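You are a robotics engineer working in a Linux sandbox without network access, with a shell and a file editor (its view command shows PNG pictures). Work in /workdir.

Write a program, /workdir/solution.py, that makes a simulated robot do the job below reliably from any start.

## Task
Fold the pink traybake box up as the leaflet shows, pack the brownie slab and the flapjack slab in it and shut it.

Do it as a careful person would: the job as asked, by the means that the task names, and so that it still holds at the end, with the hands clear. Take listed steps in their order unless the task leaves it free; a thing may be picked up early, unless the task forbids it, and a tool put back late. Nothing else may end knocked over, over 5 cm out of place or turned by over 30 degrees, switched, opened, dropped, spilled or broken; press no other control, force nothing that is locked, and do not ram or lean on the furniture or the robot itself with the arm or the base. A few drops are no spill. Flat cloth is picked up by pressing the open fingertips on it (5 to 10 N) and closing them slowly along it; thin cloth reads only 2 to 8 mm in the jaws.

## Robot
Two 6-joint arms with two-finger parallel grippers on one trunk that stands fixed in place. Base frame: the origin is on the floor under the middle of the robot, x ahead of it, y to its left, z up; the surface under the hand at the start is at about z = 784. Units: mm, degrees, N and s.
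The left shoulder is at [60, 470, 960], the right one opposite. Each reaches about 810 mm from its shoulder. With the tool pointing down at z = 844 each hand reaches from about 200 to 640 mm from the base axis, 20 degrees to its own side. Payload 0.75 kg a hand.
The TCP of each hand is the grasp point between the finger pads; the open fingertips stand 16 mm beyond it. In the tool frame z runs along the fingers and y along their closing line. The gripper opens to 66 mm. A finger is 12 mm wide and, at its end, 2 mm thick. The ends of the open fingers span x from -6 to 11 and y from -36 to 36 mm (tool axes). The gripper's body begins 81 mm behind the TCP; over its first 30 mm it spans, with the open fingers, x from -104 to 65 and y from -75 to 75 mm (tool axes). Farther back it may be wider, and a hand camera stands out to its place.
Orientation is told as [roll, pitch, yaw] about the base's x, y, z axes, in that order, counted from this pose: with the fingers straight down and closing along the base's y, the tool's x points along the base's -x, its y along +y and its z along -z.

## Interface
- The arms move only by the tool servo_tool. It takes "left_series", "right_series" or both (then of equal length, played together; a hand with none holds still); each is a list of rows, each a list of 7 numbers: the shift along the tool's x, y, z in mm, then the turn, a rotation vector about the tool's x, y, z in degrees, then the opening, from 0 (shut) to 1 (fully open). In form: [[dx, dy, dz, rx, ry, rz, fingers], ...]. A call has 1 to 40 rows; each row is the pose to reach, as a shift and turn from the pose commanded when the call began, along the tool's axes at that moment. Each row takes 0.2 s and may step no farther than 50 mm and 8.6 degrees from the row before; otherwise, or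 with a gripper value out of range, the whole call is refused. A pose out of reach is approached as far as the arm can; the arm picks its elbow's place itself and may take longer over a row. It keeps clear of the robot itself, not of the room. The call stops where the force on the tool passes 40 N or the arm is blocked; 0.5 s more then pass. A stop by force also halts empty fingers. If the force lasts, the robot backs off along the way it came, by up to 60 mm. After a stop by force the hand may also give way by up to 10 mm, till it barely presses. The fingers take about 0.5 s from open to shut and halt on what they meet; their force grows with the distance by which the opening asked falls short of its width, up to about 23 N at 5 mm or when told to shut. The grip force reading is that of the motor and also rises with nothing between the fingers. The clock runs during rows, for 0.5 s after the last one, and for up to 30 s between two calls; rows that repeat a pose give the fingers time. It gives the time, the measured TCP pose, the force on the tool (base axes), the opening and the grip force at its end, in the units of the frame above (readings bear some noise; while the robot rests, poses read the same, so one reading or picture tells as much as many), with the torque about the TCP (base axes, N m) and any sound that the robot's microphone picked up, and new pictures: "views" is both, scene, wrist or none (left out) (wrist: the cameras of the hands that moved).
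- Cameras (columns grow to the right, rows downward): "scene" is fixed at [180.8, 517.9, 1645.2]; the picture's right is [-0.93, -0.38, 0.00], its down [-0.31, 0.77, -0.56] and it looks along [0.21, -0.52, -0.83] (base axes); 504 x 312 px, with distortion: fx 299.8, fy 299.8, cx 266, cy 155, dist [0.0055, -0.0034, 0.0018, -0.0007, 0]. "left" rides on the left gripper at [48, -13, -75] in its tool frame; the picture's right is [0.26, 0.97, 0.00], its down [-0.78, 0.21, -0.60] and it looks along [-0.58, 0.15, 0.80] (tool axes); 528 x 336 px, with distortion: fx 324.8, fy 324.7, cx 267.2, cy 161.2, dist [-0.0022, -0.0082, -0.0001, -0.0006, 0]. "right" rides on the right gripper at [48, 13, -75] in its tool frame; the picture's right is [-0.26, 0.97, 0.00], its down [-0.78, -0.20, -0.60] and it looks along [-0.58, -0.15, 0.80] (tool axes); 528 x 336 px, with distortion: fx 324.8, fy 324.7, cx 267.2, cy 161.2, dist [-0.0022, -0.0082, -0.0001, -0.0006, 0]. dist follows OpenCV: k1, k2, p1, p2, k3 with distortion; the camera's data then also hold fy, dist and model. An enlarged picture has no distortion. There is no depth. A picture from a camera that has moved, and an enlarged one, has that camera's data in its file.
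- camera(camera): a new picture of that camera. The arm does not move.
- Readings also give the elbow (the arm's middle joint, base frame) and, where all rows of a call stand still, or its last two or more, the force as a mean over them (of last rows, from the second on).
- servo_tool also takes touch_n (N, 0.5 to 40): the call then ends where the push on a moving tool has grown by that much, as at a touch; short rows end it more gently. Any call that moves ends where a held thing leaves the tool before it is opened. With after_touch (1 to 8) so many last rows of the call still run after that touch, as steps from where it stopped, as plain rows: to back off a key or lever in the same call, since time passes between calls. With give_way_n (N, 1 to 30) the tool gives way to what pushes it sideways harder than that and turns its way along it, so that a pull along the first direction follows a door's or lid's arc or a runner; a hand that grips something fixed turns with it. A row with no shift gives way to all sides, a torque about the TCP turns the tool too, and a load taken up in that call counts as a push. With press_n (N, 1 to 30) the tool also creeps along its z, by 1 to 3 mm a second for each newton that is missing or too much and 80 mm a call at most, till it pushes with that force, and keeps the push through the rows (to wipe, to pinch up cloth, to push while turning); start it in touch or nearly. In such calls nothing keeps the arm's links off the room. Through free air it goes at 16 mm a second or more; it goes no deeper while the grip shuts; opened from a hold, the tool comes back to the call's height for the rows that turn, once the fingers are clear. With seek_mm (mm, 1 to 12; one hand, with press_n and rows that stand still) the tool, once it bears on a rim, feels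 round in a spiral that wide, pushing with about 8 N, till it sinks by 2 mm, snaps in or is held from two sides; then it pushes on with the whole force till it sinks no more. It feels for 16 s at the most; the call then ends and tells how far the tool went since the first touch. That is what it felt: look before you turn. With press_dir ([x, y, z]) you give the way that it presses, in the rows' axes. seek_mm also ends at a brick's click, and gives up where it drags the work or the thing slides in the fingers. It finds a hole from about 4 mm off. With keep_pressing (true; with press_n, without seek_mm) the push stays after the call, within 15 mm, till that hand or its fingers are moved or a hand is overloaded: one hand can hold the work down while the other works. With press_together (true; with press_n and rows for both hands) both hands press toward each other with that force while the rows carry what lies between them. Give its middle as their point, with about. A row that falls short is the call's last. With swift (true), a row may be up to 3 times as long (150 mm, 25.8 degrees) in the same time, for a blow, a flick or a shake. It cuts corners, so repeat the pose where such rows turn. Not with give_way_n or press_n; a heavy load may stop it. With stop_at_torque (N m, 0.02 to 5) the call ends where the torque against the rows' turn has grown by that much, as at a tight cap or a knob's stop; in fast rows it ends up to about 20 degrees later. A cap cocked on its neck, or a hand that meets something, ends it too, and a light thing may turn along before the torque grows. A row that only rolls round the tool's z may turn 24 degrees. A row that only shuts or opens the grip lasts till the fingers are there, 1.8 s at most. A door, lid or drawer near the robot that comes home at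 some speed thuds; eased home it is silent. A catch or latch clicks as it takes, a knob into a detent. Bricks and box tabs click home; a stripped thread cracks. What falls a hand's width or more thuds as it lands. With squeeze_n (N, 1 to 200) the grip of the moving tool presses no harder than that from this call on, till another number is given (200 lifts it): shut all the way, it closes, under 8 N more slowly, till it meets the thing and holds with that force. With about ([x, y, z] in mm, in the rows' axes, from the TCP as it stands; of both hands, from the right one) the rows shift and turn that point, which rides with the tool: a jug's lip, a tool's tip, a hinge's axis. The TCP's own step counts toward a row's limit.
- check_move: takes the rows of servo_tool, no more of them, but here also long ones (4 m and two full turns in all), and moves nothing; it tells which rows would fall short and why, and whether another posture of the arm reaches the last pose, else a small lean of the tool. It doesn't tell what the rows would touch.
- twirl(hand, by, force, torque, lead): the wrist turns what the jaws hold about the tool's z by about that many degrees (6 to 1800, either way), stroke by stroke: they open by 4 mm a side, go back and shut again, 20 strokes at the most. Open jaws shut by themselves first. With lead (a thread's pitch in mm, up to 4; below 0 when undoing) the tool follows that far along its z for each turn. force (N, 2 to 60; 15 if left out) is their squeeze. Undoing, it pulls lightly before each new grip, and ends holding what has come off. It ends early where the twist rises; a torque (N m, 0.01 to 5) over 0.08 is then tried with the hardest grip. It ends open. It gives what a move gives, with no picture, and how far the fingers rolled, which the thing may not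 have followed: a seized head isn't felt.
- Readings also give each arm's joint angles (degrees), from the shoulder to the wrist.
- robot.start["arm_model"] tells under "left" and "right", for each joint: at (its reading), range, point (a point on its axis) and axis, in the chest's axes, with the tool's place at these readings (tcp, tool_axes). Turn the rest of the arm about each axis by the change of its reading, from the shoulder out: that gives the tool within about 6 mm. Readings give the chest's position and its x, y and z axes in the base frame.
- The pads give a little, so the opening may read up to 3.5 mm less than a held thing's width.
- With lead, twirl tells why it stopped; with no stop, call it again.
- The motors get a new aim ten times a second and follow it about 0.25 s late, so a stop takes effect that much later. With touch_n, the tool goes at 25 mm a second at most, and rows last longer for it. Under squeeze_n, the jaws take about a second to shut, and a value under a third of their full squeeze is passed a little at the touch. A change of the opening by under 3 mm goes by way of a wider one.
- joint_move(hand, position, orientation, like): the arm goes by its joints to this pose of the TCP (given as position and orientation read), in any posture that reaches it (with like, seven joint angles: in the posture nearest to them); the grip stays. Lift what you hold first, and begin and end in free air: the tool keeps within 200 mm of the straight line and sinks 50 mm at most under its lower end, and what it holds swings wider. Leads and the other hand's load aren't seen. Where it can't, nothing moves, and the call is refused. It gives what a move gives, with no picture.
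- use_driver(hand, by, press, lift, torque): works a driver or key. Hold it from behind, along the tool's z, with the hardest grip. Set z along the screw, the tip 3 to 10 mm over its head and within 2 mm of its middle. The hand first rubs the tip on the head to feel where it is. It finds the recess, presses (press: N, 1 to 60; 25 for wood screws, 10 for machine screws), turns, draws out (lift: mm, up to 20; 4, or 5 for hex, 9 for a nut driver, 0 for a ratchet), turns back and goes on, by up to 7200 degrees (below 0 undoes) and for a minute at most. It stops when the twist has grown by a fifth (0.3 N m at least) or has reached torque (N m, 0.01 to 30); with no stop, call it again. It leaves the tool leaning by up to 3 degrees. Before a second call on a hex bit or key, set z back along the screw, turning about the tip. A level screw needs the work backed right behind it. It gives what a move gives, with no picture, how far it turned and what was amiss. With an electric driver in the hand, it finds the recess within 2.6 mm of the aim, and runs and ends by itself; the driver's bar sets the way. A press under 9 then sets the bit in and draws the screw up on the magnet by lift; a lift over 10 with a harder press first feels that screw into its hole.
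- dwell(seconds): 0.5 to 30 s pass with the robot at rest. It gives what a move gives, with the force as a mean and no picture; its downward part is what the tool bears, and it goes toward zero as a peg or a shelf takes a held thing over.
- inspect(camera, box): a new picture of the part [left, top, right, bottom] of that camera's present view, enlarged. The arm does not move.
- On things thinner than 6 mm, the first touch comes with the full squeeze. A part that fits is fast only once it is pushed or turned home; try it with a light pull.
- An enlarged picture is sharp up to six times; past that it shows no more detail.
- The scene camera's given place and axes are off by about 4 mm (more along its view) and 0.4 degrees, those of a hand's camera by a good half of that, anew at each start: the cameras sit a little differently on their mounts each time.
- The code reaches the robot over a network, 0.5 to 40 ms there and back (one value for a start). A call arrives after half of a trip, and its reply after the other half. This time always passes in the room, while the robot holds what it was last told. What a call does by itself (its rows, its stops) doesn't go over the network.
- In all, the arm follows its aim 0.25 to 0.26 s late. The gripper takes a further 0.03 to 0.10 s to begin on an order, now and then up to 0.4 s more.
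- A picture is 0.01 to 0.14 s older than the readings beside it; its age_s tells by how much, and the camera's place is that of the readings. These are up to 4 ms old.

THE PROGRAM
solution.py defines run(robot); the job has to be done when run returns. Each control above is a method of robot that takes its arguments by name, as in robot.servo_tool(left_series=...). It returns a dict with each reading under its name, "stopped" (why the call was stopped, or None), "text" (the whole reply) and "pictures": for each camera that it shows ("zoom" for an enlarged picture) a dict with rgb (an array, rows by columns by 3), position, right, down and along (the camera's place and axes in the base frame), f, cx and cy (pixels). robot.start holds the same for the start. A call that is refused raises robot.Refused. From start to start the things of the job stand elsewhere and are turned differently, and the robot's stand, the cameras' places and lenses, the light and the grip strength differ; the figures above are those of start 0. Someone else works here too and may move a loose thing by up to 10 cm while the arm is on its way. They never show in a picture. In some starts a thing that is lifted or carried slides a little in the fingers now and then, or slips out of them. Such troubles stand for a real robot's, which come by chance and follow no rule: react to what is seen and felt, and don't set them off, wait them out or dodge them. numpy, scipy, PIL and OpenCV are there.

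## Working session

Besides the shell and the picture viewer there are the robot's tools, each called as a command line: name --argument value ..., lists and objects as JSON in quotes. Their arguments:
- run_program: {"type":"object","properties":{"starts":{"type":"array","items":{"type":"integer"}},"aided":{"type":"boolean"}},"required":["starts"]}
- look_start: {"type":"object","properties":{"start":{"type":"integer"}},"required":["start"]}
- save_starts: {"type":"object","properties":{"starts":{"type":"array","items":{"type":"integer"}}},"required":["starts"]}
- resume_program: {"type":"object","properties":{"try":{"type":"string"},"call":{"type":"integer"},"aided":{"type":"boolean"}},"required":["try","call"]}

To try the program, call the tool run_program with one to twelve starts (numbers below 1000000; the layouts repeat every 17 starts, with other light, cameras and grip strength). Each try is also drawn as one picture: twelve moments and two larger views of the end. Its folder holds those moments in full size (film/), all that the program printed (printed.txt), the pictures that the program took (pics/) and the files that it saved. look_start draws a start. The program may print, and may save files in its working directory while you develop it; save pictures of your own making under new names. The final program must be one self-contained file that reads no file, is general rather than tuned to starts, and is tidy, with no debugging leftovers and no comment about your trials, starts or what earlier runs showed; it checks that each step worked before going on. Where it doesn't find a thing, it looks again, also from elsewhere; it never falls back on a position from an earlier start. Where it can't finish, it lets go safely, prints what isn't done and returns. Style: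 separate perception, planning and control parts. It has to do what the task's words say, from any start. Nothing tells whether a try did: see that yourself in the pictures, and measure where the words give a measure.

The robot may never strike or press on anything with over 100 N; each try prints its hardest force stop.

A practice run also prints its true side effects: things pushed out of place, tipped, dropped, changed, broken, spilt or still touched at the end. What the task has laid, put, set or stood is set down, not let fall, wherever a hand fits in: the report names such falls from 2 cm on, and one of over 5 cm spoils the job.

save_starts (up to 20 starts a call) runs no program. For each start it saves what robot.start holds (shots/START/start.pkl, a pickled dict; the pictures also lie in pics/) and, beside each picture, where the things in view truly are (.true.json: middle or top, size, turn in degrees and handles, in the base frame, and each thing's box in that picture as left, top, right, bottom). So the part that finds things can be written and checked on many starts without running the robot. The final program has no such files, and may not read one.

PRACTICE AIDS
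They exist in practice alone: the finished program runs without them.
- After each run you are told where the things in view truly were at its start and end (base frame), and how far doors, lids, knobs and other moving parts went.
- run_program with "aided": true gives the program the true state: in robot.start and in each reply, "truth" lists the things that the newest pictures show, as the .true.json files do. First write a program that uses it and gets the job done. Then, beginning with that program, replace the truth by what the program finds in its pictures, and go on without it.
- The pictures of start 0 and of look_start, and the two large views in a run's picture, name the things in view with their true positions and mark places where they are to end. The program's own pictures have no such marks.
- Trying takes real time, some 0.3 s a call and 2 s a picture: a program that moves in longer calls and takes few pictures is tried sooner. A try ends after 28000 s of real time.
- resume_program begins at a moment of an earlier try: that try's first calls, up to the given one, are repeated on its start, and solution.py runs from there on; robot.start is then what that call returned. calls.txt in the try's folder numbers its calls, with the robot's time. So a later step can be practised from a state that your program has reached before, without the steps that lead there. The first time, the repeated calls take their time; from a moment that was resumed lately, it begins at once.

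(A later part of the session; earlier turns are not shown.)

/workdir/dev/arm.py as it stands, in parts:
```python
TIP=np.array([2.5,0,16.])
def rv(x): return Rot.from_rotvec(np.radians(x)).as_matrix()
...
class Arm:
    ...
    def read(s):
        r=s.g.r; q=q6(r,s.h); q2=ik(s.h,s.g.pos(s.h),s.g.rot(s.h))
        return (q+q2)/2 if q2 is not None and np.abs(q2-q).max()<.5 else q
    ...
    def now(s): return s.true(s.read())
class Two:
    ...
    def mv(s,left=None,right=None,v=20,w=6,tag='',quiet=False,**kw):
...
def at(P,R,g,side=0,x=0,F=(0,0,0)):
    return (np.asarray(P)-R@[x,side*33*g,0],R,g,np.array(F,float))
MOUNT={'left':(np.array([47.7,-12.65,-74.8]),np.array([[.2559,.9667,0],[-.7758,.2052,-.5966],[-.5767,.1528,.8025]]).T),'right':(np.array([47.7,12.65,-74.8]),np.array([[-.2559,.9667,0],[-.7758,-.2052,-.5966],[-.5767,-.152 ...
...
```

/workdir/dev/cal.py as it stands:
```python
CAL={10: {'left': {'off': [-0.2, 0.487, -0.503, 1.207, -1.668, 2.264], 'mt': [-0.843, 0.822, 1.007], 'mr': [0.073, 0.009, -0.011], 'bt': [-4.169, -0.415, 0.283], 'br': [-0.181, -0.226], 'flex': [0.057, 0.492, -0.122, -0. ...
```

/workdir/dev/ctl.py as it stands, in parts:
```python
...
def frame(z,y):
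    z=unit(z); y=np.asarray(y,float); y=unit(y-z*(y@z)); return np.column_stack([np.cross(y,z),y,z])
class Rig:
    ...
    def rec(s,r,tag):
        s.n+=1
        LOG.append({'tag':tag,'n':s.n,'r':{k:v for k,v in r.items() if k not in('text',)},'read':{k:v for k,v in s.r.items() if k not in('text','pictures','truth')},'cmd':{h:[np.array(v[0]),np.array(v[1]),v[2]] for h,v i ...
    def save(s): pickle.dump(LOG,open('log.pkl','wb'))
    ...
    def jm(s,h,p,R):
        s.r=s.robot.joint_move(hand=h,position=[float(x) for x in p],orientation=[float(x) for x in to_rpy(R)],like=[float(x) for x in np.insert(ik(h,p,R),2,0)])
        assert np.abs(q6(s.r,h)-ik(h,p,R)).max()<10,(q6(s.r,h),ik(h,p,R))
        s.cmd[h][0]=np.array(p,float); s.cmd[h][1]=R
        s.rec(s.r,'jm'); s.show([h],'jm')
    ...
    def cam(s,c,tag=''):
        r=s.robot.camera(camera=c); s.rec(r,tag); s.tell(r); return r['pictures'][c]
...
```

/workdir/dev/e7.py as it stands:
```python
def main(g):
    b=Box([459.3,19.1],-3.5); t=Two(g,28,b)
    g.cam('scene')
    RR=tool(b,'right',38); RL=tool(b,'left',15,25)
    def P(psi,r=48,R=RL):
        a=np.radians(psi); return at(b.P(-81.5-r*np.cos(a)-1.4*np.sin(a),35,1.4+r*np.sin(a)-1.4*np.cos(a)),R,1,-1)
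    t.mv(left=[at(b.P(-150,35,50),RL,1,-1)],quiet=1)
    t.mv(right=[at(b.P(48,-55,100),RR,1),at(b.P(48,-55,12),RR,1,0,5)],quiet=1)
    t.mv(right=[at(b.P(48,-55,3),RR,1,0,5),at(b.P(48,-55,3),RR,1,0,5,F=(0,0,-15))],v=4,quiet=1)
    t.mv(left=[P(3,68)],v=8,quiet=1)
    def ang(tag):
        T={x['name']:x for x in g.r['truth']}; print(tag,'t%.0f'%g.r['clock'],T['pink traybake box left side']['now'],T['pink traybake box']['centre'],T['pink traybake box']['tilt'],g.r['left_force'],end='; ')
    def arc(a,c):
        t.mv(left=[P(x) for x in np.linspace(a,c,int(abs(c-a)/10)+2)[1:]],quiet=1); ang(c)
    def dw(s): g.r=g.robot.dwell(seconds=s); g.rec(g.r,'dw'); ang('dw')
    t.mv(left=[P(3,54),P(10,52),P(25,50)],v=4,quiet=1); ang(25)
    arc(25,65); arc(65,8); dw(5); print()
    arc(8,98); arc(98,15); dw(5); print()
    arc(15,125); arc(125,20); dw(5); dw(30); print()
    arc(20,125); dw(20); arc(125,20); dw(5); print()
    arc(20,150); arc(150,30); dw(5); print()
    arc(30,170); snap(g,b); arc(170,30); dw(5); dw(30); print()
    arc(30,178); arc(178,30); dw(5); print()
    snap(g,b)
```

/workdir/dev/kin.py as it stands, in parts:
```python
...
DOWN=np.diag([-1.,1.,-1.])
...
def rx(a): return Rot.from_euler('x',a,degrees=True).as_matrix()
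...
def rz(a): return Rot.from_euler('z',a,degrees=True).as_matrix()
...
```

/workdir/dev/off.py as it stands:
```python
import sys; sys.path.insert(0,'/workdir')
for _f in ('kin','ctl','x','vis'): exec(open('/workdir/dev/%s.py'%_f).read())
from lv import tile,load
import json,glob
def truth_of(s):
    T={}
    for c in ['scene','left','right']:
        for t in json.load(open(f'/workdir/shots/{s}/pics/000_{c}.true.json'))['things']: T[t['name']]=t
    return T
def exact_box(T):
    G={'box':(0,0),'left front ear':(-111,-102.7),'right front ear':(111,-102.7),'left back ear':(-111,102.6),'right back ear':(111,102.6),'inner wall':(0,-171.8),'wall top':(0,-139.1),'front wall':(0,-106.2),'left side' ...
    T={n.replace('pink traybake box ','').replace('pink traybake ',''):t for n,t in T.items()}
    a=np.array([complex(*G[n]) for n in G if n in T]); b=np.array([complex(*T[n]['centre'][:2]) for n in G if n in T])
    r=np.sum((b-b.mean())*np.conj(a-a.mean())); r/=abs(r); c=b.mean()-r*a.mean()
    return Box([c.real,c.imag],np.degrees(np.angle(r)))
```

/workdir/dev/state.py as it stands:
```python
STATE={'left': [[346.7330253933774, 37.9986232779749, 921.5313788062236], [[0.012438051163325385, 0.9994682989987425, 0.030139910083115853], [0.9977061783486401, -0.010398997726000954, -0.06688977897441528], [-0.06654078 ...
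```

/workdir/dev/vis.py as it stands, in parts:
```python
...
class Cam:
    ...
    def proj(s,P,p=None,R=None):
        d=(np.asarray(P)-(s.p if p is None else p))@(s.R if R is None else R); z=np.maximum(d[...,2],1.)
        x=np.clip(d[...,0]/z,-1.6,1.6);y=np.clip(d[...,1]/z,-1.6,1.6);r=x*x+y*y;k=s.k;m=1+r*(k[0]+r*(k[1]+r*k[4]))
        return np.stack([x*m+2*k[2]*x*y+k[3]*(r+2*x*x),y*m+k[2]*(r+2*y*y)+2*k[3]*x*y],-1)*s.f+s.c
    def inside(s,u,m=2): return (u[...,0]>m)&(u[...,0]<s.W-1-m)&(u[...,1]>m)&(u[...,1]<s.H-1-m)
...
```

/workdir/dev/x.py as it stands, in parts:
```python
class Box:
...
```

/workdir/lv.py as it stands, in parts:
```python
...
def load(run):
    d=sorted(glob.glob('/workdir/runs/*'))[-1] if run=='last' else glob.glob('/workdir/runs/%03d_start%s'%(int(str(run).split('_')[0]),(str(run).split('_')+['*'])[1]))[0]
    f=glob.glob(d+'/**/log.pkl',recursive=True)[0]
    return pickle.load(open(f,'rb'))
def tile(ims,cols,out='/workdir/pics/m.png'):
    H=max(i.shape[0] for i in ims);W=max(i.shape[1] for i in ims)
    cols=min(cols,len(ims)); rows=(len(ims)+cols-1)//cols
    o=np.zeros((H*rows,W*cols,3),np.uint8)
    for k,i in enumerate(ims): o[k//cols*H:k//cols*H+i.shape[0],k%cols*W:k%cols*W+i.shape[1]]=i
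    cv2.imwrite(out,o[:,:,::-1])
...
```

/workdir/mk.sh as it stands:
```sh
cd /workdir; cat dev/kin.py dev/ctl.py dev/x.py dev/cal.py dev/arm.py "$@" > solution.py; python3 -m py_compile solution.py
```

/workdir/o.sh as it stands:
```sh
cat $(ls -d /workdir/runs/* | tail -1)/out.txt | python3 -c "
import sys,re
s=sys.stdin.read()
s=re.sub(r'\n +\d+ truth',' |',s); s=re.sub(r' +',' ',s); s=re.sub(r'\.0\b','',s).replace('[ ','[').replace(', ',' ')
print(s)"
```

```bash
cd /workdir && sh o.sh | cut -c1-420; python3 lv.py last -r -c2
```

```text
 1 truth ([459 19 785] -4 0) LS=12
25 t63 25.1 [459 19 785] 0 [-0.8 0 -5.3]; 65 t65 55 [459 19 785] 0 [-5.8 5.7 1]; 8 t66 24.8 [459 19 785] 0 [1.6 -1 2.2]; dw t72 24.8 [459 19 785] 0 [0.5 -0.5 1.9]; 
98 t74 88.6 [459 19 785] 0 [-7.3 5.3 0.9]; 15 t77 42.4 [459 19 785] 0 [1.3 -2 2.4]; dw t82 42.4 [459 19 785] 0 [0.4 -0.4 1]; 
125 t85 119.5 [459 19 785] 0 [-5.9 4.3 2]; 20 t88 59 [459 19 785] 0 [0.4 -0.7 1.6]; dw t94 59 [459 19 785] 0 [-0.1 0.6 2]; dw t124 58.9 [459 19 785] 0 [0.2 0 0.2]; 
125 t127 120.6 [459 19 785] 0 [-5.7 5 2.2]; dw t148 123.8 [459 19 785] 0 [-4.8 2.8 1.1]; 20 t150 73 [459 19 785] 0 [0.7 -0.7 1.8]; dw t156 73 [459 19 785] 0 [0.4 0.2 1.2]; 
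150 t159 141.7 [460 19 785] 0 [-11.3 12.6 11.9]; 30 t162 77.2 [460 19 785] 0 [0 0.1 2.3]; dw t168 77.2 [460 19 785] 0 [0.5 -0.6 1.5]; 
170 t172 149.4 [464 16 785] 0 [-16.2 16.5 22.7]; 25 truth ([464 16 785] -4 0) L=-1 LBE=-34 LFE=-34 LS=150 RFE=1 | ([464 16 785] -4 0) L=-1 LBE=-35 LFE=-35 LS=150 RFE=1
30 t175 82.1 [464 16 785] 0 [1.1 -0.8 2]; dw t181 82.1 [464 16 785] 0 [1.2 -1 0.7]; dw t211 82.1 [464 16 785] 0 [0.4 -0.3 0.2]; | ([465 15 785] -4 0) FW=1 LBE=-55 LFE=-55 LS=153 RFE=1
ABORT stopped in row 15 (right hand): the force on the tool passed its limit at 40 N (the readings are from after the stop); the commanded pose is now the measured one

4
```

```bash
cd /workdir
python3 - <<'EOF'
s=open('dev/e7.py').read()
s=s[:s.index("    arc(25,65)")]+'''    for hold in ([],[],[2],[5],[10],[30],[30,30],[30]*4):
        arc(30,135)
        for x in hold: dw(x)
        arc(135,30); print()
'''
open('dev/e7.py','w').write(s)
EOF
sh mk.sh dev/state.py dev/e7.py
```

```text
(no output)
```

resume_program --try "016_start28" --call 24 --aided true

```text
start 28: the program ran to its end; ended at 340 s after 32 calls; force stops 0; side effects: bake box is still touched; bake box right side is still touched; picture: runs/019_start28/film.png
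truly, at the start (base frame, mm): pink traybake box middle [455.0, 19.0, 785.0], turned -4.0 degrees; brownie slab middle [311.0, -239.0, 793.0], turned 87.0 degrees; pink traybake box inside top [455.0, 21.0, 787.0], turned -4.0 degrees; flapjack slab middle [487.0, -265.0, 793.0], turned -16.0 degrees; pink traybake box left side middle [344.0, 28.0, 785.0], turned to -0.0 degrees (shut 90.0, open 0.0); pink traybake box left back ear middle [352.0, 130.0, 785.0], turned to 0.0 degrees (shut 90.0, open 0.0); pink traybake box left front ear middle [336.0, -75.0, 785.0], turned to -0.0 degrees (shut 90.0, open 0.0); pink traybake box back wall middle [463.0, 125.0, 785.0], turned to -0.0 degrees (shut 90.0, open 0.0); pink traybake box front wall middle [447.0, -87.0, 785.0], turned to -0.0 degrees (shut 90.0, open 0.0); pink traybake box left lid wing middle [372.0, 237.0, 785.0], turned to 0.0 degrees (shut 90.0, open 0.0); pink traybake box wall top middle [444.0, -120.0, 785.0], turned to -0.0 degrees (shut 90.0, open 0.0); pink traybake box lid middle [471.0, 226.0, 785.0], turned to 0.0 degrees (shut 90.0, open 0.0); pink traybake box right side middle [566.0, 10.0, 785.0], turned to -0.0 degrees (shut 90.0, open 0.0); pink traybake box inner wall middle [442.0, -152.0, 785.0], turned to 0.0 degrees (shut 90.0, open 0.0); pink traybake box right back ear middle [574.0, 113.0, 785.0], turned to 0.0 degrees (shut 90.0, open 0.0); pink traybake box right front ear middle [558.0, -92.0, 785.0], turned to -0.0 degrees (shut 90.0, open 0.0)
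truly, at the end (base frame, mm): pink traybake box middle [460.0, 18.0, 785.0], turned -4.0 degrees; brownie slab middle [311.0, -239.0, 793.0], turned 87.0 degrees; pink traybake box inside top [460.0, 20.0, 787.0], turned -4.0 degrees; flapjack slab middle [487.0, -265.0, 793.0], turned -16.0 degrees; pink traybake box left side middle [374.0, 24.0, 814.0], turned to 81.1 degrees (shut 90.0, open 0.0); pink traybake box left back ear middle [380.0, 126.0, 814.0], turned to -1.0 degrees (shut 90.0, open 0.0); pink traybake box front wall middle [453.0, -88.0, 785.0], turned to 0.1 degrees (shut 90.0, open 0.0); pink traybake box right front ear middle [564.0, -92.0, 785.0], turned to 0.1 degrees (shut 90.0, open 0.0); pink traybake box right side middle [571.0, 11.0, 785.0], turned to 0.0 degrees (shut 90.0, open 0.0); pink traybake box wall top middle [451.0, -121.0, 785.0], turned to -0.0 degrees (shut 90.0, open 0.0); pink traybake box inner wall middle [449.0, -153.0, 785.0], turned to -0.0 degrees (shut 90.0, open 0.0); pink traybake box back wall middle [467.0, 124.0, 785.0], turned to 0.0 degrees (shut 90.0, open 0.0); pink traybake box left front ear middle [367.0, -79.0, 814.0], turned to -1.0 degrees (shut 90.0, open 0.0); pink traybake box right back ear middle [577.0, 113.0, 785.0], turned to 0.1 degrees (shut 90.0, open 0.0); pink traybake box left lid wing middle [374.0, 235.0, 785.0], turned to 0.3 degrees (shut 90.0, open 0.0); pink traybake box lid middle [473.0, 225.0, 785.0], turned to -0.0 degrees (shut 90.0, open 0.0)
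truly, parts that move: pink traybake box left side turns from 90 (shut) to 0 (open) degrees: -0 at the start, -0 to 136.4 on the way, 81.1 at the end; pink traybake box left back ear turns from 90 (shut) to 0 (open) degrees: 0 at the start, -3.7 to 0.1 on the way, -1 at the end; pink traybake box left front ear turns from 90 (shut) to 0 (open) degrees: -0 at the start, -3.7 to 0.1 on the way, -1 at the end; pink traybake box back wall turns from 90 (shut) to 0 (open) degrees: -0 at the start, -0 to -0 on the way, 0 at the end; pink traybake box front wall turns from 90 (shut) to 0 (open) degrees: -0 at the start, -0 to 0.2 on the way, 0.1 at the end; pink traybake box left lid wing turns from 90 (shut) to 0 (open) degrees: 0 at the start, 0 to 0.4 on the way, 0.3 at the end; pink traybake box wall top turns from 90 (shut) to 0 (open) degrees: -0 at the start, -0.1 to -0 on the way, -0 at the end; pink traybake box lid turns from 90 (shut) to 0 (open) degrees: 0 at the start, 0 to 0 on the way, -0 at the end
```

```bash
cd /workdir; sh o.sh | sed 's/\[459 19 785\] 0//g' | cut -c1-420
```

```text
 1 truth ([459 19 785] -4 0) LS=12
25 t63 25.2  [-0.6 -0.3 -5.2]; 135 t66 130.6  [-5.1 4.1 3.5]; 30 t69 64.9  [1.6 -0.9 2.3]; 
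135 t72 132.2  [-5.8 5.1 2.5]; 30 t74 68.4  [0.2 -0.1 2.3]; 
135 t77 132.3  [-5.2 3.9 2]; dw t80 132.6  [-4.5 4.1 1.7]; 30 t82 75.2  [0.5 -1.2 2.3]; 
135 t85 132.8  [-5.8 5.2 1.8]; dw t91 134.4  [-5.4 4.3 2.3]; 30 t93 79.2  [0.9 -1 2.4]; 
135 t96 133.1  [-6.3 5.4 2.2]; dw t107 134.3  [-3.6 3.1 2.5]; 30 t110 79.6  [0.8 -1 1.7]; 
135 t112 134.1  [-5.6 6.1 2.5]; dw t143 136  [-4.5 2.3 2.3]; 30 t146 80.8  [0.7 -1.1 1.9]; 
135 t148 132.4  [-5.4 5.7 1.5]; dw t179 135.5  [-3.4 2.3 2.9]; dw t209 135.9  [-2.3 1.4 3.3]; 30 t212 80.8  [0.2 0 2.2]; 
135 t215 134.9  [-6.8 6 2.3]; dw t245 136.1 [460 18 785] 0 [-4.5 2.7 3]; dw t276 136.4 [460 18 785] 0 [-2.7 2.8 3]; dw t306 136.4 [460 18 785] 0 [-2.9 2.5 2.9]; dw t337 136.4 [460 18 785] 0 [-2.6 1.5 3.1]; 30 t340 81.1 [460 18 785] 0 [0.1 -0.6 2.5]; 
```

```bash
cd /workdir
tail -3 runs/019_start28/calls.txt | cut -c1-200; head -3 runs/019_start28/calls.txt | cut -c1-200
cat > /tmp/top.py <<'EOF'
exec(open('/workdir/dev/off.py').read())
ims=[]
for s in range(17):
    st=pickle.load(open(f'/workdir/shots/{s}/start.pkl','rb')); c=Cam(st['pictures']['scene'])
    k=3.4
    Y,X=np.meshgrid(np.arange(850,-500,-k),np.arange(900,100,-k)); u=c.proj(np.stack([X,Y,X*0+784],-1)).astype('float32')
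    im=cv2.remap(c.rgb,u[...,0],u[...,1],cv2.INTER_LINEAR)
    px=lambda x,y:(int((850-y)/k),int((900-x)/k))
    for x in range(200,900,100):
        for y in range(-400,801,100): cv2.circle(im,px(x,y),2 if (y==0 or x==400) else 1,(0,0,255),-1)
    for y in (470,-470): cv2.circle(im,px(60,y),int(590/k),(0,200,0),1)
    cv2.putText(im,str(s),(3,18),0,.7,(255,255,0),2); ims.append(im)
    T=truth_of(s); b=exact_box(T)
    print(s,b.c[:2].round(),round(b.yaw),[(n[:5],T[n]['centre'][:2],T[n]['yaw']) for n in T if not n.startswith('pink')])
tile(ims,4)
EOF
python3 /tmp/top.py | sed 's/\.0//g'
```

```text
54 306.5 s dwell
55 337.0 s dwell
56 339.8 s servo_tool
1 2.4 s joint_move
2 4.3 s joint_move
3 4.3 s camera
0 [486.  55.] 19 [('brown', [382, -228], 172), ('flapj', [531, -239], -131)]
1 [423. 185.] -28 [('brown', [377, -137], -18), ('flapj', [548, -92], 26)]
2 [366. 107.] 7 [('brown', [353, -156], 9), ('flapj', [516, -170], -22)]
3 [488. 165.] 7 [('brown', [420, -198], -69), ('flapj', [669, -210], -129)]
4 [433. 104.] -10 [('brown', [402, -182], -17), ('flapj', [556, -166], 112)]
5 [383.  44.] -20 [('brown', [400, -236], 171), ('flapj', [558, -186], -142)]
6 [369. 133.] -10 [('brown', [342, -185], 34), ('flapj', [477, -157], -172)]
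7 [369.  90.] -27 [('brown', [280, -239], -98), ('flapj', [533, -222], -16)]
8 [370. 144.] -6 [('brown', [328, -135], 177), ('flapj', [547, -148], 0)]
9 [421. 159.] -17 [('flapj', [616, -102], -138)]
10 [381.  -2.] 2 [('brown', [262, -198], 76), ('flapj', [554, -204], -17)]
11 [455.  19.] -4 [('brown', [311, -239], 87), ('flapj', [487, -266], -16)]
12 [472. 204.] 31 [('brown', [359, -60], 11), ('flapj', [492, -80], 17)]
13 [423. 193.] -2 [('brown', [308, -47], 98), ('flapj', [595, -38], -132)]
14 [383. 103.] -12 [('brown', [419, -192], 17), ('flapj', [585, -175], 48)]
15 [439.  98.] -8 [('brown', [360, -165], 13), ('flapj', [609, -148], -152)]
16 [464. 130.] 36 [('brown', [349, -106], -64), ('flapj', [648, -100], 64)]
```

View /workdir/pics/m.png

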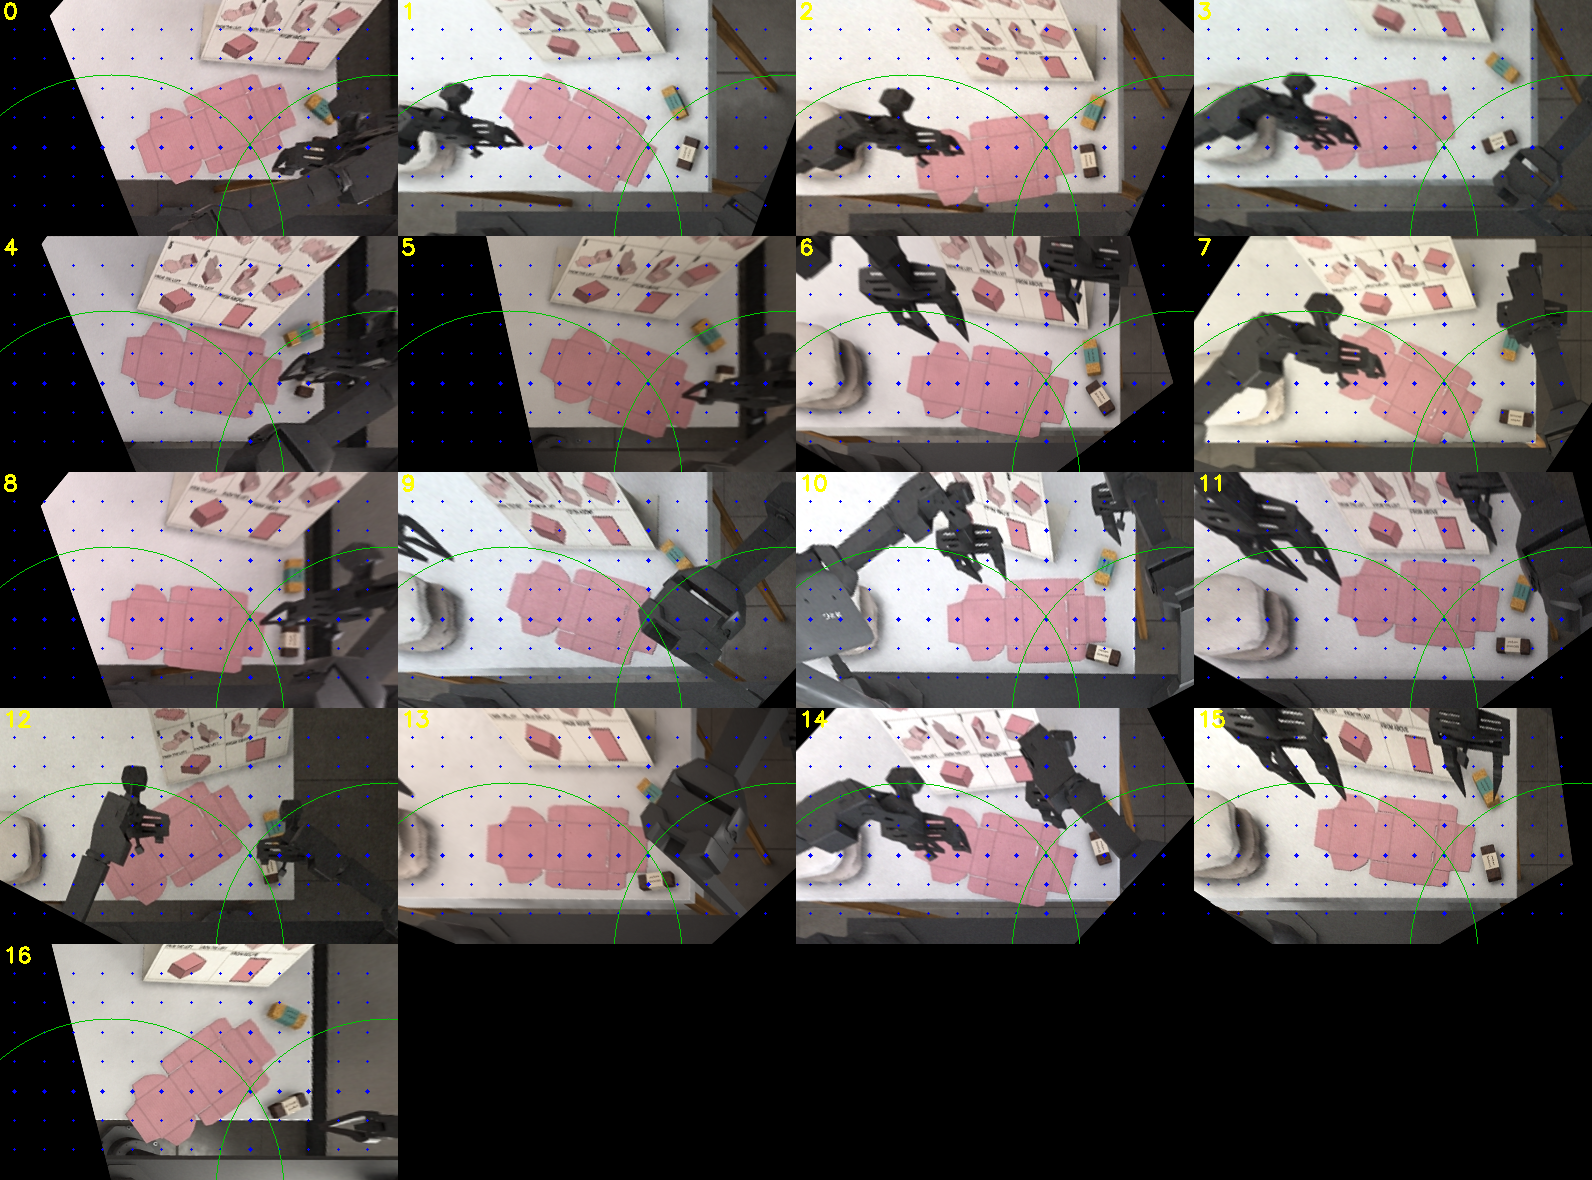

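```bash
cd /workdir && cat > dev/e8.py <<'EOF'
def main(g):
    b=Box([455,19.1],-4.43); t=Two(g,28,b); out=[]
    RL=rx(-33)@rz(-90)@DOWN
    t.jm('left',at([330,-10,1075],rx(15)@rz(-90)@DOWN,1)) if 0 else None
    t.jm('left',at([300,40,1075],rz(-90)@DOWN,1))
    first=True
    for spin,grip in ((0,1),(-45,1),(-90,1),(-135,1),(-90,0),(0,0),(45,0),(90,0)):
        R=rx(60)@rz(90+spin)@DOWN
        if first: t.jm('right',at([350,-20,860],R,1)); first=False
        t.mv(right=[at([350,-20,860],R,grip)]*3,quiet=1)
        pic=g.cam('left','%d'%spin); a=t.a['left']; p,R=a.now(); p=p-R@TIP; m=rv(a.v['mr'])
        out.append((pic,p+R@(a.v['mt']+m@MOUNT['left'][0]),R@m@MOUNT['left'][1],t.a['right'].now(),g.r['right_grip_width']))
    pickle.dump(out,open('hand.pkl','wb')); print(g.r['text']); print(g.r.keys(),pic.keys())
EOF
sh mk.sh dev/e8.py
```

```text
(no output)
```

run_program --starts '[28]' --aided true

```text
start 28: the program ran to its end; ended at 24 s after 18 calls; force stops 0; side effects: none; picture: runs/020_start28/film.png
truly, at the start (base frame, mm): pink traybake box middle [455.0, 19.0, 785.0], turned -4.0 degrees; brownie slab middle [311.0, -239.0, 793.0], turned 87.0 degrees; pink traybake box inside top [455.0, 21.0, 787.0], turned -4.0 degrees; flapjack slab middle [487.0, -265.0, 793.0], turned -16.0 degrees; pink traybake box left side middle [344.0, 28.0, 785.0], turned to -0.0 degrees (shut 90.0, open 0.0); pink traybake box left back ear middle [352.0, 130.0, 785.0], turned to 0.0 degrees (shut 90.0, open 0.0); pink traybake box left front ear middle [336.0, -75.0, 785.0], turned to -0.0 degrees (shut 90.0, open 0.0); pink traybake box back wall middle [463.0, 125.0, 785.0], turned to -0.0 degrees (shut 90.0, open 0.0);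 pink traybake box front wall middle [447.0, -87.0, 785.0], turned to -0.0 degrees (shut 90.0, open 0.0); pink traybake box left lid wing middle [372.0, 237.0, 785.0], turned to 0.0 degrees (shut 90.0, open 0.0); pink traybake box wall top middle [444.0, -120.0, 785.0], turned to -0.0 degrees (shut 90.0, open 0.0); pink traybake box lid middle [471.0, 226.0, 785.0], turned to 0.0 degrees (shut 90.0, open 0.0); pink traybake box right side middle [566.0, 10.0, 785.0], turned to -0.0 degrees (shut 90.0, open 0.0); pink traybake box inner wall middle [442.0, -152.0, 785.0], turned to 0.0 degrees (shut 90.0, open 0.0); pink traybake box right back ear middle [574.0, 113.0, 785.0], turned to 0.0 degrees (shut 90.0, open 0.0); pink traybake box right front ear middle [558.0, -92.0, 785.0], turned to -0.0 degrees (shut 90.0, open 0.0)
truly, at the end (base frame, mm): pink traybake box middle [455.0, 19.0, 785.0], turned -4.0 degrees; brownie slab middle [311.0, -239.0, 793.0], turned 87.0 degrees; pink traybake box inside top [455.0, 21.0, 787.0], turned -4.0 degrees; flapjack slab middle [487.0, -265.0, 793.0], turned -16.0 degrees; pink traybake box left front ear middle [336.0, -75.0, 785.0], turned to -0.0 degrees (shut 90.0, open 0.0); pink traybake box left side middle [344.0, 28.0, 785.0], turned to -0.0 degrees (shut 90.0, open 0.0); pink traybake box front wall middle [447.0, -87.0, 785.0], turned to -0.0 degrees (shut 90.0, open 0.0); pink traybake box wall top middle [444.0, -120.0, 785.0], turned to -0.0 degrees (shut 90.0, open 0.0); pink traybake box inner wall middle [442.0, -152.0, 785.0], turned to 0.0 degrees (shut 90.0, open 0.0); pink traybake box left back ear middle [352.0, 130.0, 785.0], turned to 0.0 degrees (shut 90.0, open 0.0); pink traybake box back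 wall middle [463.0, 125.0, 785.0], turned to -0.0 degrees (shut 90.0, open 0.0); pink traybake box right front ear middle [558.0, -92.0, 785.0], turned to -0.0 degrees (shut 90.0, open 0.0); pink traybake box right side middle [566.0, 10.0, 785.0], turned to -0.0 degrees (shut 90.0, open 0.0); pink traybake box right back ear middle [574.0, 113.0, 785.0], turned to 0.0 degrees (shut 90.0, open 0.0); pink traybake box left lid wing middle [372.0, 237.0, 785.0], turned to 0.0 degrees (shut 90.0, open 0.0); pink traybake box lid middle [471.0, 226.0, 785.0], turned to 0.0 degrees (shut 90.0, open 0.0)
truly, parts that move: pink traybake box left side turns from 90 (shut) to 0 (open) degrees: -0 at the start, -0 to -0 on the way, -0 at the end; pink traybake box left back ear turns from 90 (shut) to 0 (open) degrees: 0 at the start, 0 to 0 on the way, 0 at the end; pink traybake box left front ear turns from 90 (shut) to 0 (open) degrees: -0 at the start, -0 to -0 on the way, -0 at the end; pink traybake box back wall turns from 90 (shut) to 0 (open) degrees: -0 at the start, -0 to -0 on the way, -0 at the end; pink traybake box front wall turns from 90 (shut) to 0 (open) degrees: -0 at the start, -0 to -0 on the way, -0 at the end; pink traybake box left lid wing turns from 90 (shut) to 0 (open) degrees: 0 at the start, 0 to 0 on the way, 0 at the end; pink traybake box wall top turns from 90 (shut) to 0 (open) degrees: -0 at the start, -0 to -0 on the way, -0 at the end; pink traybake box lid turns from 90 (shut) to 0 (open) degrees: 0 at the start, 0 to 0 on the way, 0 at the end
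```

```bash
cd /workdir && sh o.sh | cut -c1-700 | tail -32; python3 lv.py last -c3
```

```text
 4 truth ([455 19 785] -4 0) | ([455 19 785] -4 0) | ([455 19 785] -4 0) | ([455 19 785] -4 0) | ([455 19 785] -4 0) | ([455 19 785] -4 0) | ([455 19 785] -4 0) | ([455 19 785] -4 0) 
ABORT right hand out of reach approached as far as the arm can: row 1 (row 1: joint 6 at its end (1 is at the shoulder); short by 2 mm and 5 degrees)

8
```

View /workdir/pics/m.png

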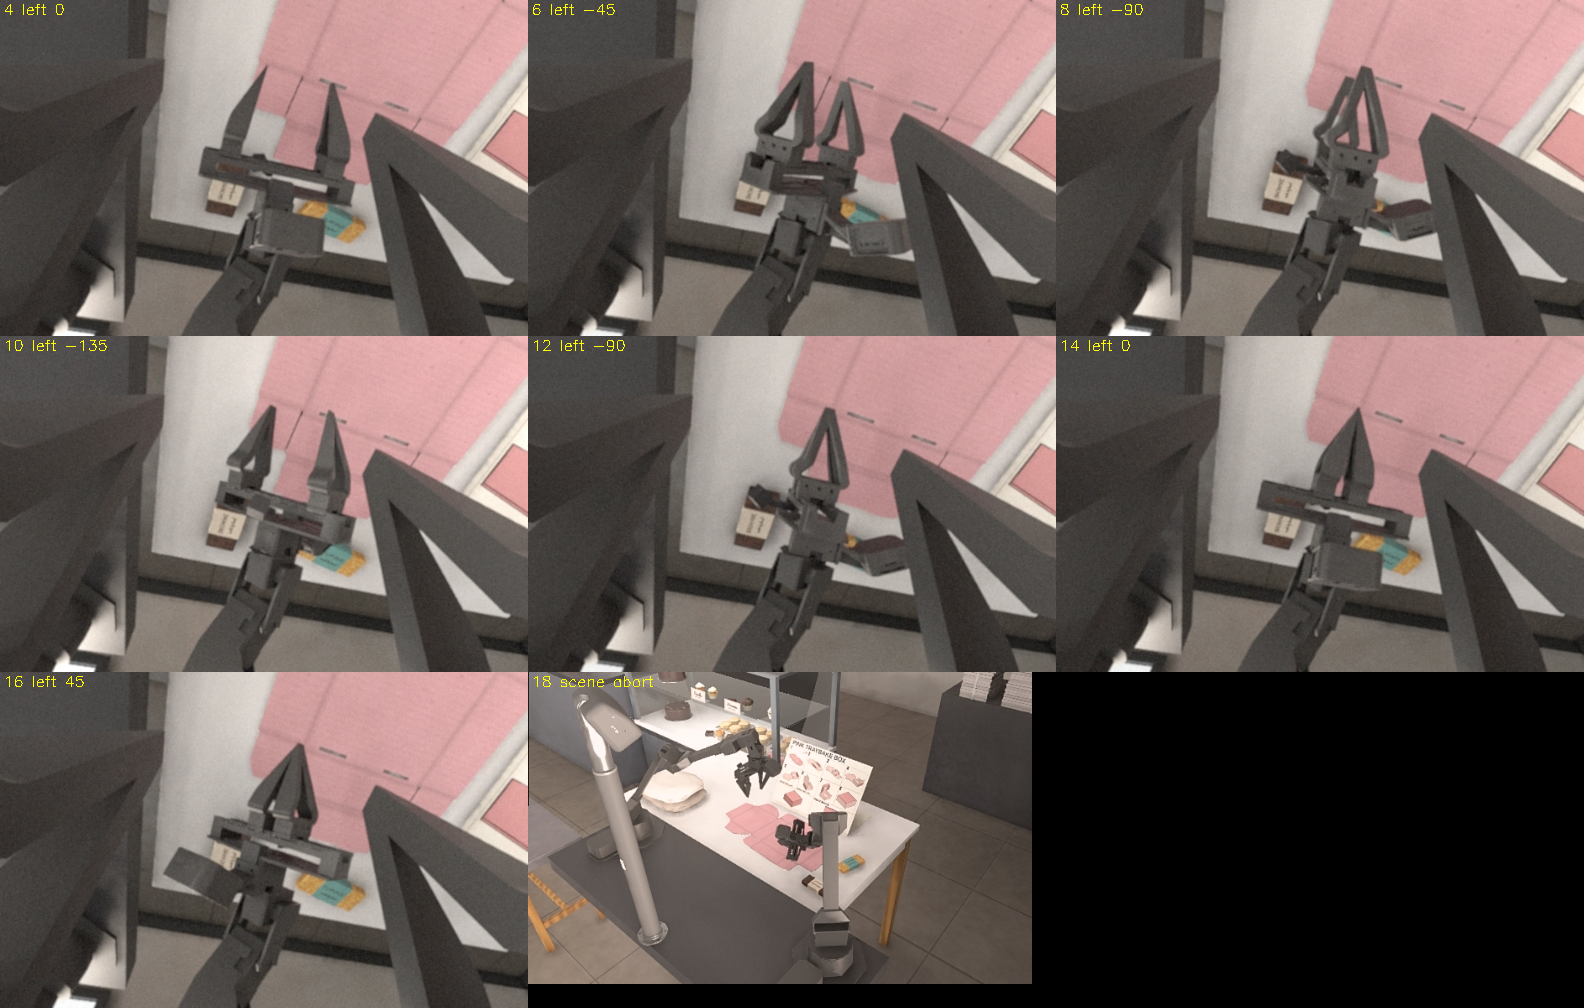

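```bash
mkdir -p /workdir/src && cd /workdir && cat > src/a_geometry.py <<'EOF'
"""Fold the pink traybake box, pack the brownie and the flapjack in it and shut it.

The file has four parts: geometry (box, hand and arm models), perception (finding
things and calibrating the arms from pictures), planning (hand paths in the box's
frame) and control (running the paths, and the job with its checks).

Box frame: origin on the table under the middle of the base, Y toward the lid,
X toward the far side wall, Z up. Units are mm, degrees, N and s.
"""
from collections import namedtuple

import cv2
import numpy as np
from scipy import ndimage
from scipy.optimize import least_squares
from scipy.spatial import ConvexHull

# =============================================================================
# Geometry
# =============================================================================

TABLE_Z = 784.0
HANDS = ("left", "right")
EX, EY, EZ = np.eye(3)


def vec(*values):
    return np.array(values, float)


def unit(v):
    return np.asarray(v, float) / np.linalg.norm(v)


def sin(degrees):
    return np.sin(np.radians(degrees))


def cos(degrees):
    return np.cos(np.radians(degrees))


def bearing(x, y):
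    return np.degrees(np.arctan2(y, x))


def wrap(degrees, period=360.0):
    return (degrees + period / 2) % period - period / 2


def turn(rotation_vector):
    """Rotation matrix of a rotation vector in degrees."""
    return cv2.Rodrigues(np.radians(np.asarray(rotation_vector, float)))[0]


def turn_of(matrix):
    """Rotation vector, in degrees, of a rotation matrix."""
    axis = vec(matrix[2, 1] - matrix[1, 2], matrix[0, 2] - matrix[2, 0], matrix[1, 0] - matrix[0, 1]) / 2
    size = np.linalg.norm(axis)
    return axis * bearing((np.trace(matrix) - 1) / 2, size) / max(size, 1e-12)


def about_y(degrees):
    c, s = cos(degrees), sin(degrees)
    return np.array([[c, 0, s], [0, 1, 0], [-s, 0, c]])


def about_z(degrees):
    c, s = cos(degrees), sin(degrees)
    return np.array([[c, -s, 0], [s, c, 0], [0, 0, 1]])


class Frame(namedtuple("Frame", "p R")):
    """A rigid placement: origin p and axes R (as columns)."""

    @staticmethod
    def on_table(x, y, yaw):
        return Frame(vec(x, y, TABLE_Z), about_z(yaw))

    @property
    def yaw(self):
        return bearing(self.R[0, 0], self.R[1, 0])

    def out(self, points):
        return np.asarray(points, float) @ self.R.T + self.p

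    def into(self, points):
        return (np.asarray(points, float) - self.p) @ self.R

    def times(self, other):
        return Frame(self.out(other.p), self.R @ other.R)

    def inverse(self):
        return Frame(-self.p @ self.R, self.R.T)


# ---- the box ----------------------------------------------------------------

CARD = 2.8
Panel = namedtuple("Panel", "parent hinge outward outline")


def _panels():
    """The blank's panels as they lie flat, each after the panel that it hangs on."""
    def across(*half):
        return np.array(list(half) + [(-x, y) for x, y in half[::-1]], float)

    def strip(parent, y, *half):
        return Panel(parent, vec(0, y, CARD / 2), np.sign(y) * EY, across(*half))

    panels = {
        "base": Panel(None, None, None, across((81.5, -76.5), (81.5, 76.5))),
        "front wall": strip("base", -76.5, (83.1, -76.5), (83.1, -135.6)),
        "wall top": strip("front wall", -135.6, (78.7, -135.6), (78.7, -142.5)),
        "inner wall": strip("wall top", -142.5, (78.7, -142.5), (75.6, -198.1), (62, -198.1), (60, -201.1),
                            (29, -201.1), (27, -198.1)),
        "back wall": strip("base", 76.5, (81.4, 76.5), (81.4, 135.6)),
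        "lid": strip("back wall", 135.6, (77.7, 135.6), (77.7, 278.7)),
        "flap": strip("lid", 278.7, (72.2, 278.7), (60.5, 328.3)),
    }
    ear = np.array([(84.5, 73.2), (138.8, 73.2), (138.8, 112.3), (129, 132.3), (84.5, 132.3)])
    wall = np.array([(81.5, -73.4), (140.7, -73.4), (140.7, 73.4), (81.5, 73.4)])
    wing = np.array([(77.7, 141.9), (91.5, 146.7), (104.7, 157.6), (117.3, 174.7), (128.3, 197.8),
                     (128.3, 251), (77.7, 270.7)])
    for side, sx in (("near", -1), ("far", 1)):
        panels[f"{side} side"] = Panel("base", vec(81.5 * sx, 0, CARD / 2), sx * EX, wall * (sx, 1))
        panels[f"{side} wing"] = Panel("lid", vec(77 * sx, 0, CARD / 2), sx * EX, wing * (sx, 1))
        for end, sy in (("front", -1), ("back", 1)):
            panels[f"{side} {end} ear"] = Panel(f"{side} side", vec(0, 73.2 * sy, CARD / 2), sy * EY, ear * (sx, sy))
    return panels


PANELS = _panels()


def panel_frames(angles):
    """For each panel, the frame that takes its points from the flat blank to the folded box."""
    frames = {"base": Frame(np.zeros(3), np.eye(3))}
    for name, panel in PANELS.items():
        if panel.parent:
            R = turn(np.cross(panel.outward, EZ) * angles.get(name, 0.0))
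            frames[name] = frames[panel.parent].times(Frame(panel.hinge - R @ panel.hinge, R))
    return frames


def lifted(points, z):
    return np.column_stack([points, np.full(len(points), z)])


def rim_points(outline, step):
    """Points about `step` apart round a polygon."""
    return np.vstack([np.linspace(a, b, int(np.linalg.norm(b - a) / step) + 1, endpoint=False)
                      for a, b in zip(outline, np.roll(outline, -1, 0))])


def rest_angle(held_at):
    """Where a crease springs back to after it has been held at an angle for some seconds."""
    return 0.64 * max(0.0, held_at - 12)


# ---- the hand ---------------------------------------------------------------

OPEN = 66.0
TIP = vec(2.5, 0, 16)  # the point midway between the fingertips, in the tool frame
DOWN = np.diag([-1.0, 1.0, -1.0])


class Solid:
    """A convex body."""

    def __init__(self, points):
        self.points = np.array(points, float)
        self.planes = np.unique(ConvexHull(self.points).equations.round(6), axis=0)

    @staticmethod
    def of_slices(*slices):
        """From rectangles (z, x from, x to, y from, y to)."""
        return Solid([(x, y, z) for z, x0, x1, y0, y1 in slices for x in (x0, x1) for y in (y0, y1)])

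    def distance(self, points):
        """A lower bound of each point's distance; negative inside."""
        return (points @ self.planes[:, :3].T + self.planes[:, 3]).max(-1)


# In tool axes, from TIP; the finger is the one on the +y side, with the jaws shut.
FINGER = Solid.of_slices((0, -5.2, 5.2, 0, 2.3), (-58, -19, 29, 5, 28), (-72, -22, 31, 6, 31), (-90, -17, 21, 6, 30))
PALM = (
    Solid.of_slices((-86, -19, 23, -76, 76), (-112, -19, 23, -76, 76)),  # rail
    Solid.of_slices((-100, -30, 32, -22, 22), (-225, -30, 30, -28, 28)),  # motor and wrist
    Solid.of_slices((-115, -108, -30, -23, 23), (-155, -108, -30, -23, 23)),  # bracket
    Solid.of_slices((-88, 30, 66, -28, 28), (-116, 30, 66, -28, 28)),  # camera
)


def finger_distance(points, gap, side):
    """Distance from one finger (side +1 or -1) of points given in the hand's frame."""
    return FINGER.distance(points * (1, side, 1) - gap / 2 * EY)


def hand_distance(points, gap):
    return np.min([finger_distance(points, gap, side) for side in (1, -1)] + [s.distance(points) for s in PALM], 0)


def hand_corners(gap):
    """The corners of each of the hand's solids."""
    return [(FINGER.points + gap / 2 * EY) * (1, side, 1) for side in (1, -1)] + [s.points for s in PALM]


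# ---- the arms ---------------------------------------------------------------

SHOULDER = {"left": vec(60, 470, 960), "right": vec(60, -470, 960)}
MIRROR = {"left": -1, "right": 1}
UPPER_ARM, FOREARM, WRIST_TO_TCP = vec(59.55, 0, 300), 300.0, 199.7
JOINT_RANGE = np.array([[-175, 175], [-104, 70], [24, 178], [-172, 172], [-103, 124], [-172, 172.0]])
Chain = namedtuple("Chain", "points axes tool")


def chain(hand, q):
    """A point on each joint's axis, the axes, and the tool's frame."""
    s, shoulder = MIRROR[hand], SHOULDER[hand]
    R0 = about_z(s * q[0])
    R1 = R0 @ about_y(q[1])
    R2 = R1 @ about_y(q[2])
    R3 = R2 @ about_z(s * q[3])
    R = R3 @ about_y(q[4]) @ about_z(s * q[5])
    elbow = shoulder + R1 @ UPPER_ARM
    wrist = elbow + FOREARM * R2[:, 2]
    return Chain(np.array([shoulder, shoulder, elbow, wrist, wrist, wrist]),
                 np.array([s * EZ, R0[:, 1], R0[:, 1], s * R2[:, 2], R3[:, 1], s * R[:, 2]]),
                 Frame(wrist + WRIST_TO_TCP * R[:, 2], R))


def joints_for(hand, tool):
    """Joint angles, elbow up and wrist bent down, for a tool frame; the arm is straight where it is too far."""
    s = MIRROR[hand]
    w = tool.p - WRIST_TO_TCP * tool.R[:, 2] - SHOULDER[hand]
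    upper, crank = np.linalg.norm(UPPER_ARM), bearing(UPPER_ARM[2], UPPER_ARM[0])
    bend = np.degrees(np.arccos(np.clip((w @ w - upper ** 2 - FOREARM ** 2) / (2 * upper * FOREARM), -1, 1)))
    swing = bearing(w[0], w[1])
    lift = bearing(w[2], np.hypot(w[0], w[1])) - bearing(upper + FOREARM * cos(bend), FOREARM * sin(bend))
    M = (about_z(swing) @ about_y(lift + bend)).T @ tool.R
    return vec(s * swing, lift - crank, bend + crank, s * bearing(M[0, 2], M[1, 2]),
               bearing(M[2, 2], np.hypot(M[0, 2], M[1, 2])), s * bearing(-M[2, 0], M[2, 1]))


def gravity_levers(links):
    """Gravity's torque on each joint per unit of weight out along the upper arm, forearm, tool z and tool x."""
    points, axes, tool = links
    arms = np.array([(points[2] - points[1]) / FOREARM, (points[3] - points[2]) / FOREARM, tool.R[:, 2], tool.R[:, 0]])
    levers = np.outer(axes[:, 1], arms[:, 0]) - np.outer(axes[:, 0], arms[:, 1])
    levers[2:, 0] = levers[3:, 1] = 0
    return levers


class ArmModel:
    """Tells from the joint readings where the fingertips and the hand's camera truly are."""

    # Unknowns: joint offsets, camera shift and tilt, stand shift and tilt, flex under weight, link lengths.
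    OFFSET, CAMERA_SHIFT, CAMERA_TILT = slice(0, 6), slice(6, 9), slice(9, 12)
    STAND_SHIFT, STAND_TILT, FLEX, LENGTH = slice(12, 15), slice(15, 17), slice(17, 21), slice(21, 23)
    USUAL = np.r_[np.zeros(17), 0.3, 0.8, 0, 0, 0, 0]
    SPREAD = np.r_[[1.5] * 3, [3] * 3, [2.3] * 3, [0.25] * 3, 4, 4, 2, 0.7, 0.7, 0.7, 0.7, 0.4, 0.4, 2, 2]

    def __init__(self, hand, errors=USUAL):
        self.hand, self.errors = hand, np.array(errors)
        s = MIRROR[hand]
        right, along = unit([-0.2559 * s, 0.9667, 0]), unit([-0.5767, -0.15266 * s, 0.8025])
        mount = Frame(vec(47.7, 12.65 * s, -74.8), np.column_stack([right, np.cross(along, right), along]))
        self.mount = Frame(errors[self.CAMERA_SHIFT] - TIP, turn(errors[self.CAMERA_TILT])).times(mount)
        tilt = turn([*errors[self.STAND_TILT], 0])
        self.stand = Frame(SHOULDER[hand] - tilt @ SHOULDER[hand] + errors[self.STAND_SHIFT], tilt)

    def tips(self, q):
        levers = gravity_levers(chain(self.hand, q))
        load = np.r_[levers[1:3] @ (1, 0.5, 0.15, 0), levers[3:5, 2]]
        points, _, tool = chain(self.hand, q + self.errors[self.OFFSET] + np.r_[0, self.errors[self.FLEX] * load, 0])
        longer = self.errors[self.LENGTH] @ (points[2:4] - points[1:3]) / FOREARM
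        return self.stand.times(Frame(tool.out(TIP) + longer, tool.R))

    def camera(self, q):
        return self.tips(q).times(self.mount)

    def readings_for(self, tips):
        """The joint readings at which the fingertips are truly at this frame."""
        aim = Frame(tips.p - tips.R @ TIP - 15 * unit(tips.p - SHOULDER[self.hand]), tips.R)
        for _ in range(4):
            got = self.tips(joints_for(self.hand, aim))
            aim = Frame(aim.p + tips.p - got.p, tips.R @ got.R.T @ aim.R)
        return joints_for(self.hand, aim)
EOF
cat > /tmp/ov.py <<'EOF'
import sys; sys.path.insert(0,'/workdir')
from lv import *
exec(open('/workdir/src/a_geometry.py').read()); exec(open('/workdir/dev/cal.py').read())
M={h:ArmModel(h,np.concatenate([CAL[28][h][k] for k in ('off','mt','mr','bt','br','flex','ln')])) for h in HANDS}
ims=[]
for e in load(20):
    p=(e['r'].get('pictures') or {}).get('left')
    if p is None or e['n'] not in (4,8,12,14): continue
    q={h:np.delete(e['read'][h+'_joint angles'],2) for h in HANDS}
    C=M['left'].camera(q['left']); T=M['right'].tips(q['right'])
    k=3; im=cv2.resize((255*(p['rgb']/255.)**.7).astype('uint8'),None,fx=k,fy=k,interpolation=cv2.INTER_CUBIC)
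    for P in hand_corners(e['read']['right_grip_width']):
        d=C.into(T.out(P)); u=(d[:,:2]/d[:,2:]*p['f']+[p['cx'],p['cy']]+.5)*k
        cv2.polylines(im,[cv2.convexHull(u.astype('int32'))],True,(0,255,0),1)
    ims.append(im[130:930,560:1240])
tile(ims,2)
EOF
python3 /tmp/ov.py; cat dev/cal.py | cut -c1-1800
```

```text
CAL={10: {'left': {'off': [-0.2, 0.487, -0.503, 1.207, -1.668, 2.264], 'mt': [-0.843, 0.822, 1.007], 'mr': [0.073, 0.009, -0.011], 'bt': [-4.169, -0.415, 0.283], 'br': [-0.181, -0.226], 'flex': [0.057, 0.492, -0.122, -0.023], 'ln': [-2.168, -1.104]}, 'right': {'off': [1.166, 0.8, -0.019, -3.573, -0.752, -0.762], 'mt': [-0.897, 2.686, -2.225], 'mr': [-0.321, -0.006, -0.004], 'bt': [-0.833, 4.081, 1.171], 'br': [0.039, -0.899], 'flex': [0.038, 0.456, 0.074, -0.072], 'ln': [-1.67, -0.278]}}, 28: {'left': {'off': [0.308, 0.033, -0.451, -0.908, 2.176, -2.723], 'mt': [-0.105, 0.179, -1.488], 'mr': [0.19, -0.136, 0.012], 'bt': [7.253, -4.17, 0.346], 'br': [0.128, 0.127], 'flex': [-0.054, -0.073, 0.03, 0.149], 'ln': [-3.326, -2.608]}, 'right': {'off': [0.841, 0.773, -0.33, -2.226, 0.068, -0.889], 'mt': [0.604, 1.721, -0.801], 'mr': [-0.108, -0.032, -0.005], 'bt': [0.593, 2.565, 0.743], 'br': [-0.278, -0.87], 'flex': [0.046, 0.216, 0.075, 0.028], 'ln': [-0.853, -0.247]}}, 15: {'left': {'off': [0.23, 0.3, -0.106, -0.9, 0.59, -2.752], 'mt': [2.386, 0.617, 1.406], 'mr': [-0.072, 0.033, 0.012], 'bt': [1.565, -2.834, 0.229], 'br': [-0.099, -0.389], 'flex': [0.045, -0.017, 0.094, 0.024], 'ln': [-2.002, -0.196]}, 'right': {'off': [-1.87, 0.154, -0.521, 5.438, -0.807, 0.186], 'mt': [0.552, 2.036, -2.797], 'mr': [-0.29, -0.319, 0.001], 'bt': [-5.391, -1.913, 0.602], 'br': [0.253, -0.017], 'flex': [-0.013, 0.029, -0.017, 0.013], 'ln': [-0.754, -0.55]}}}
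```

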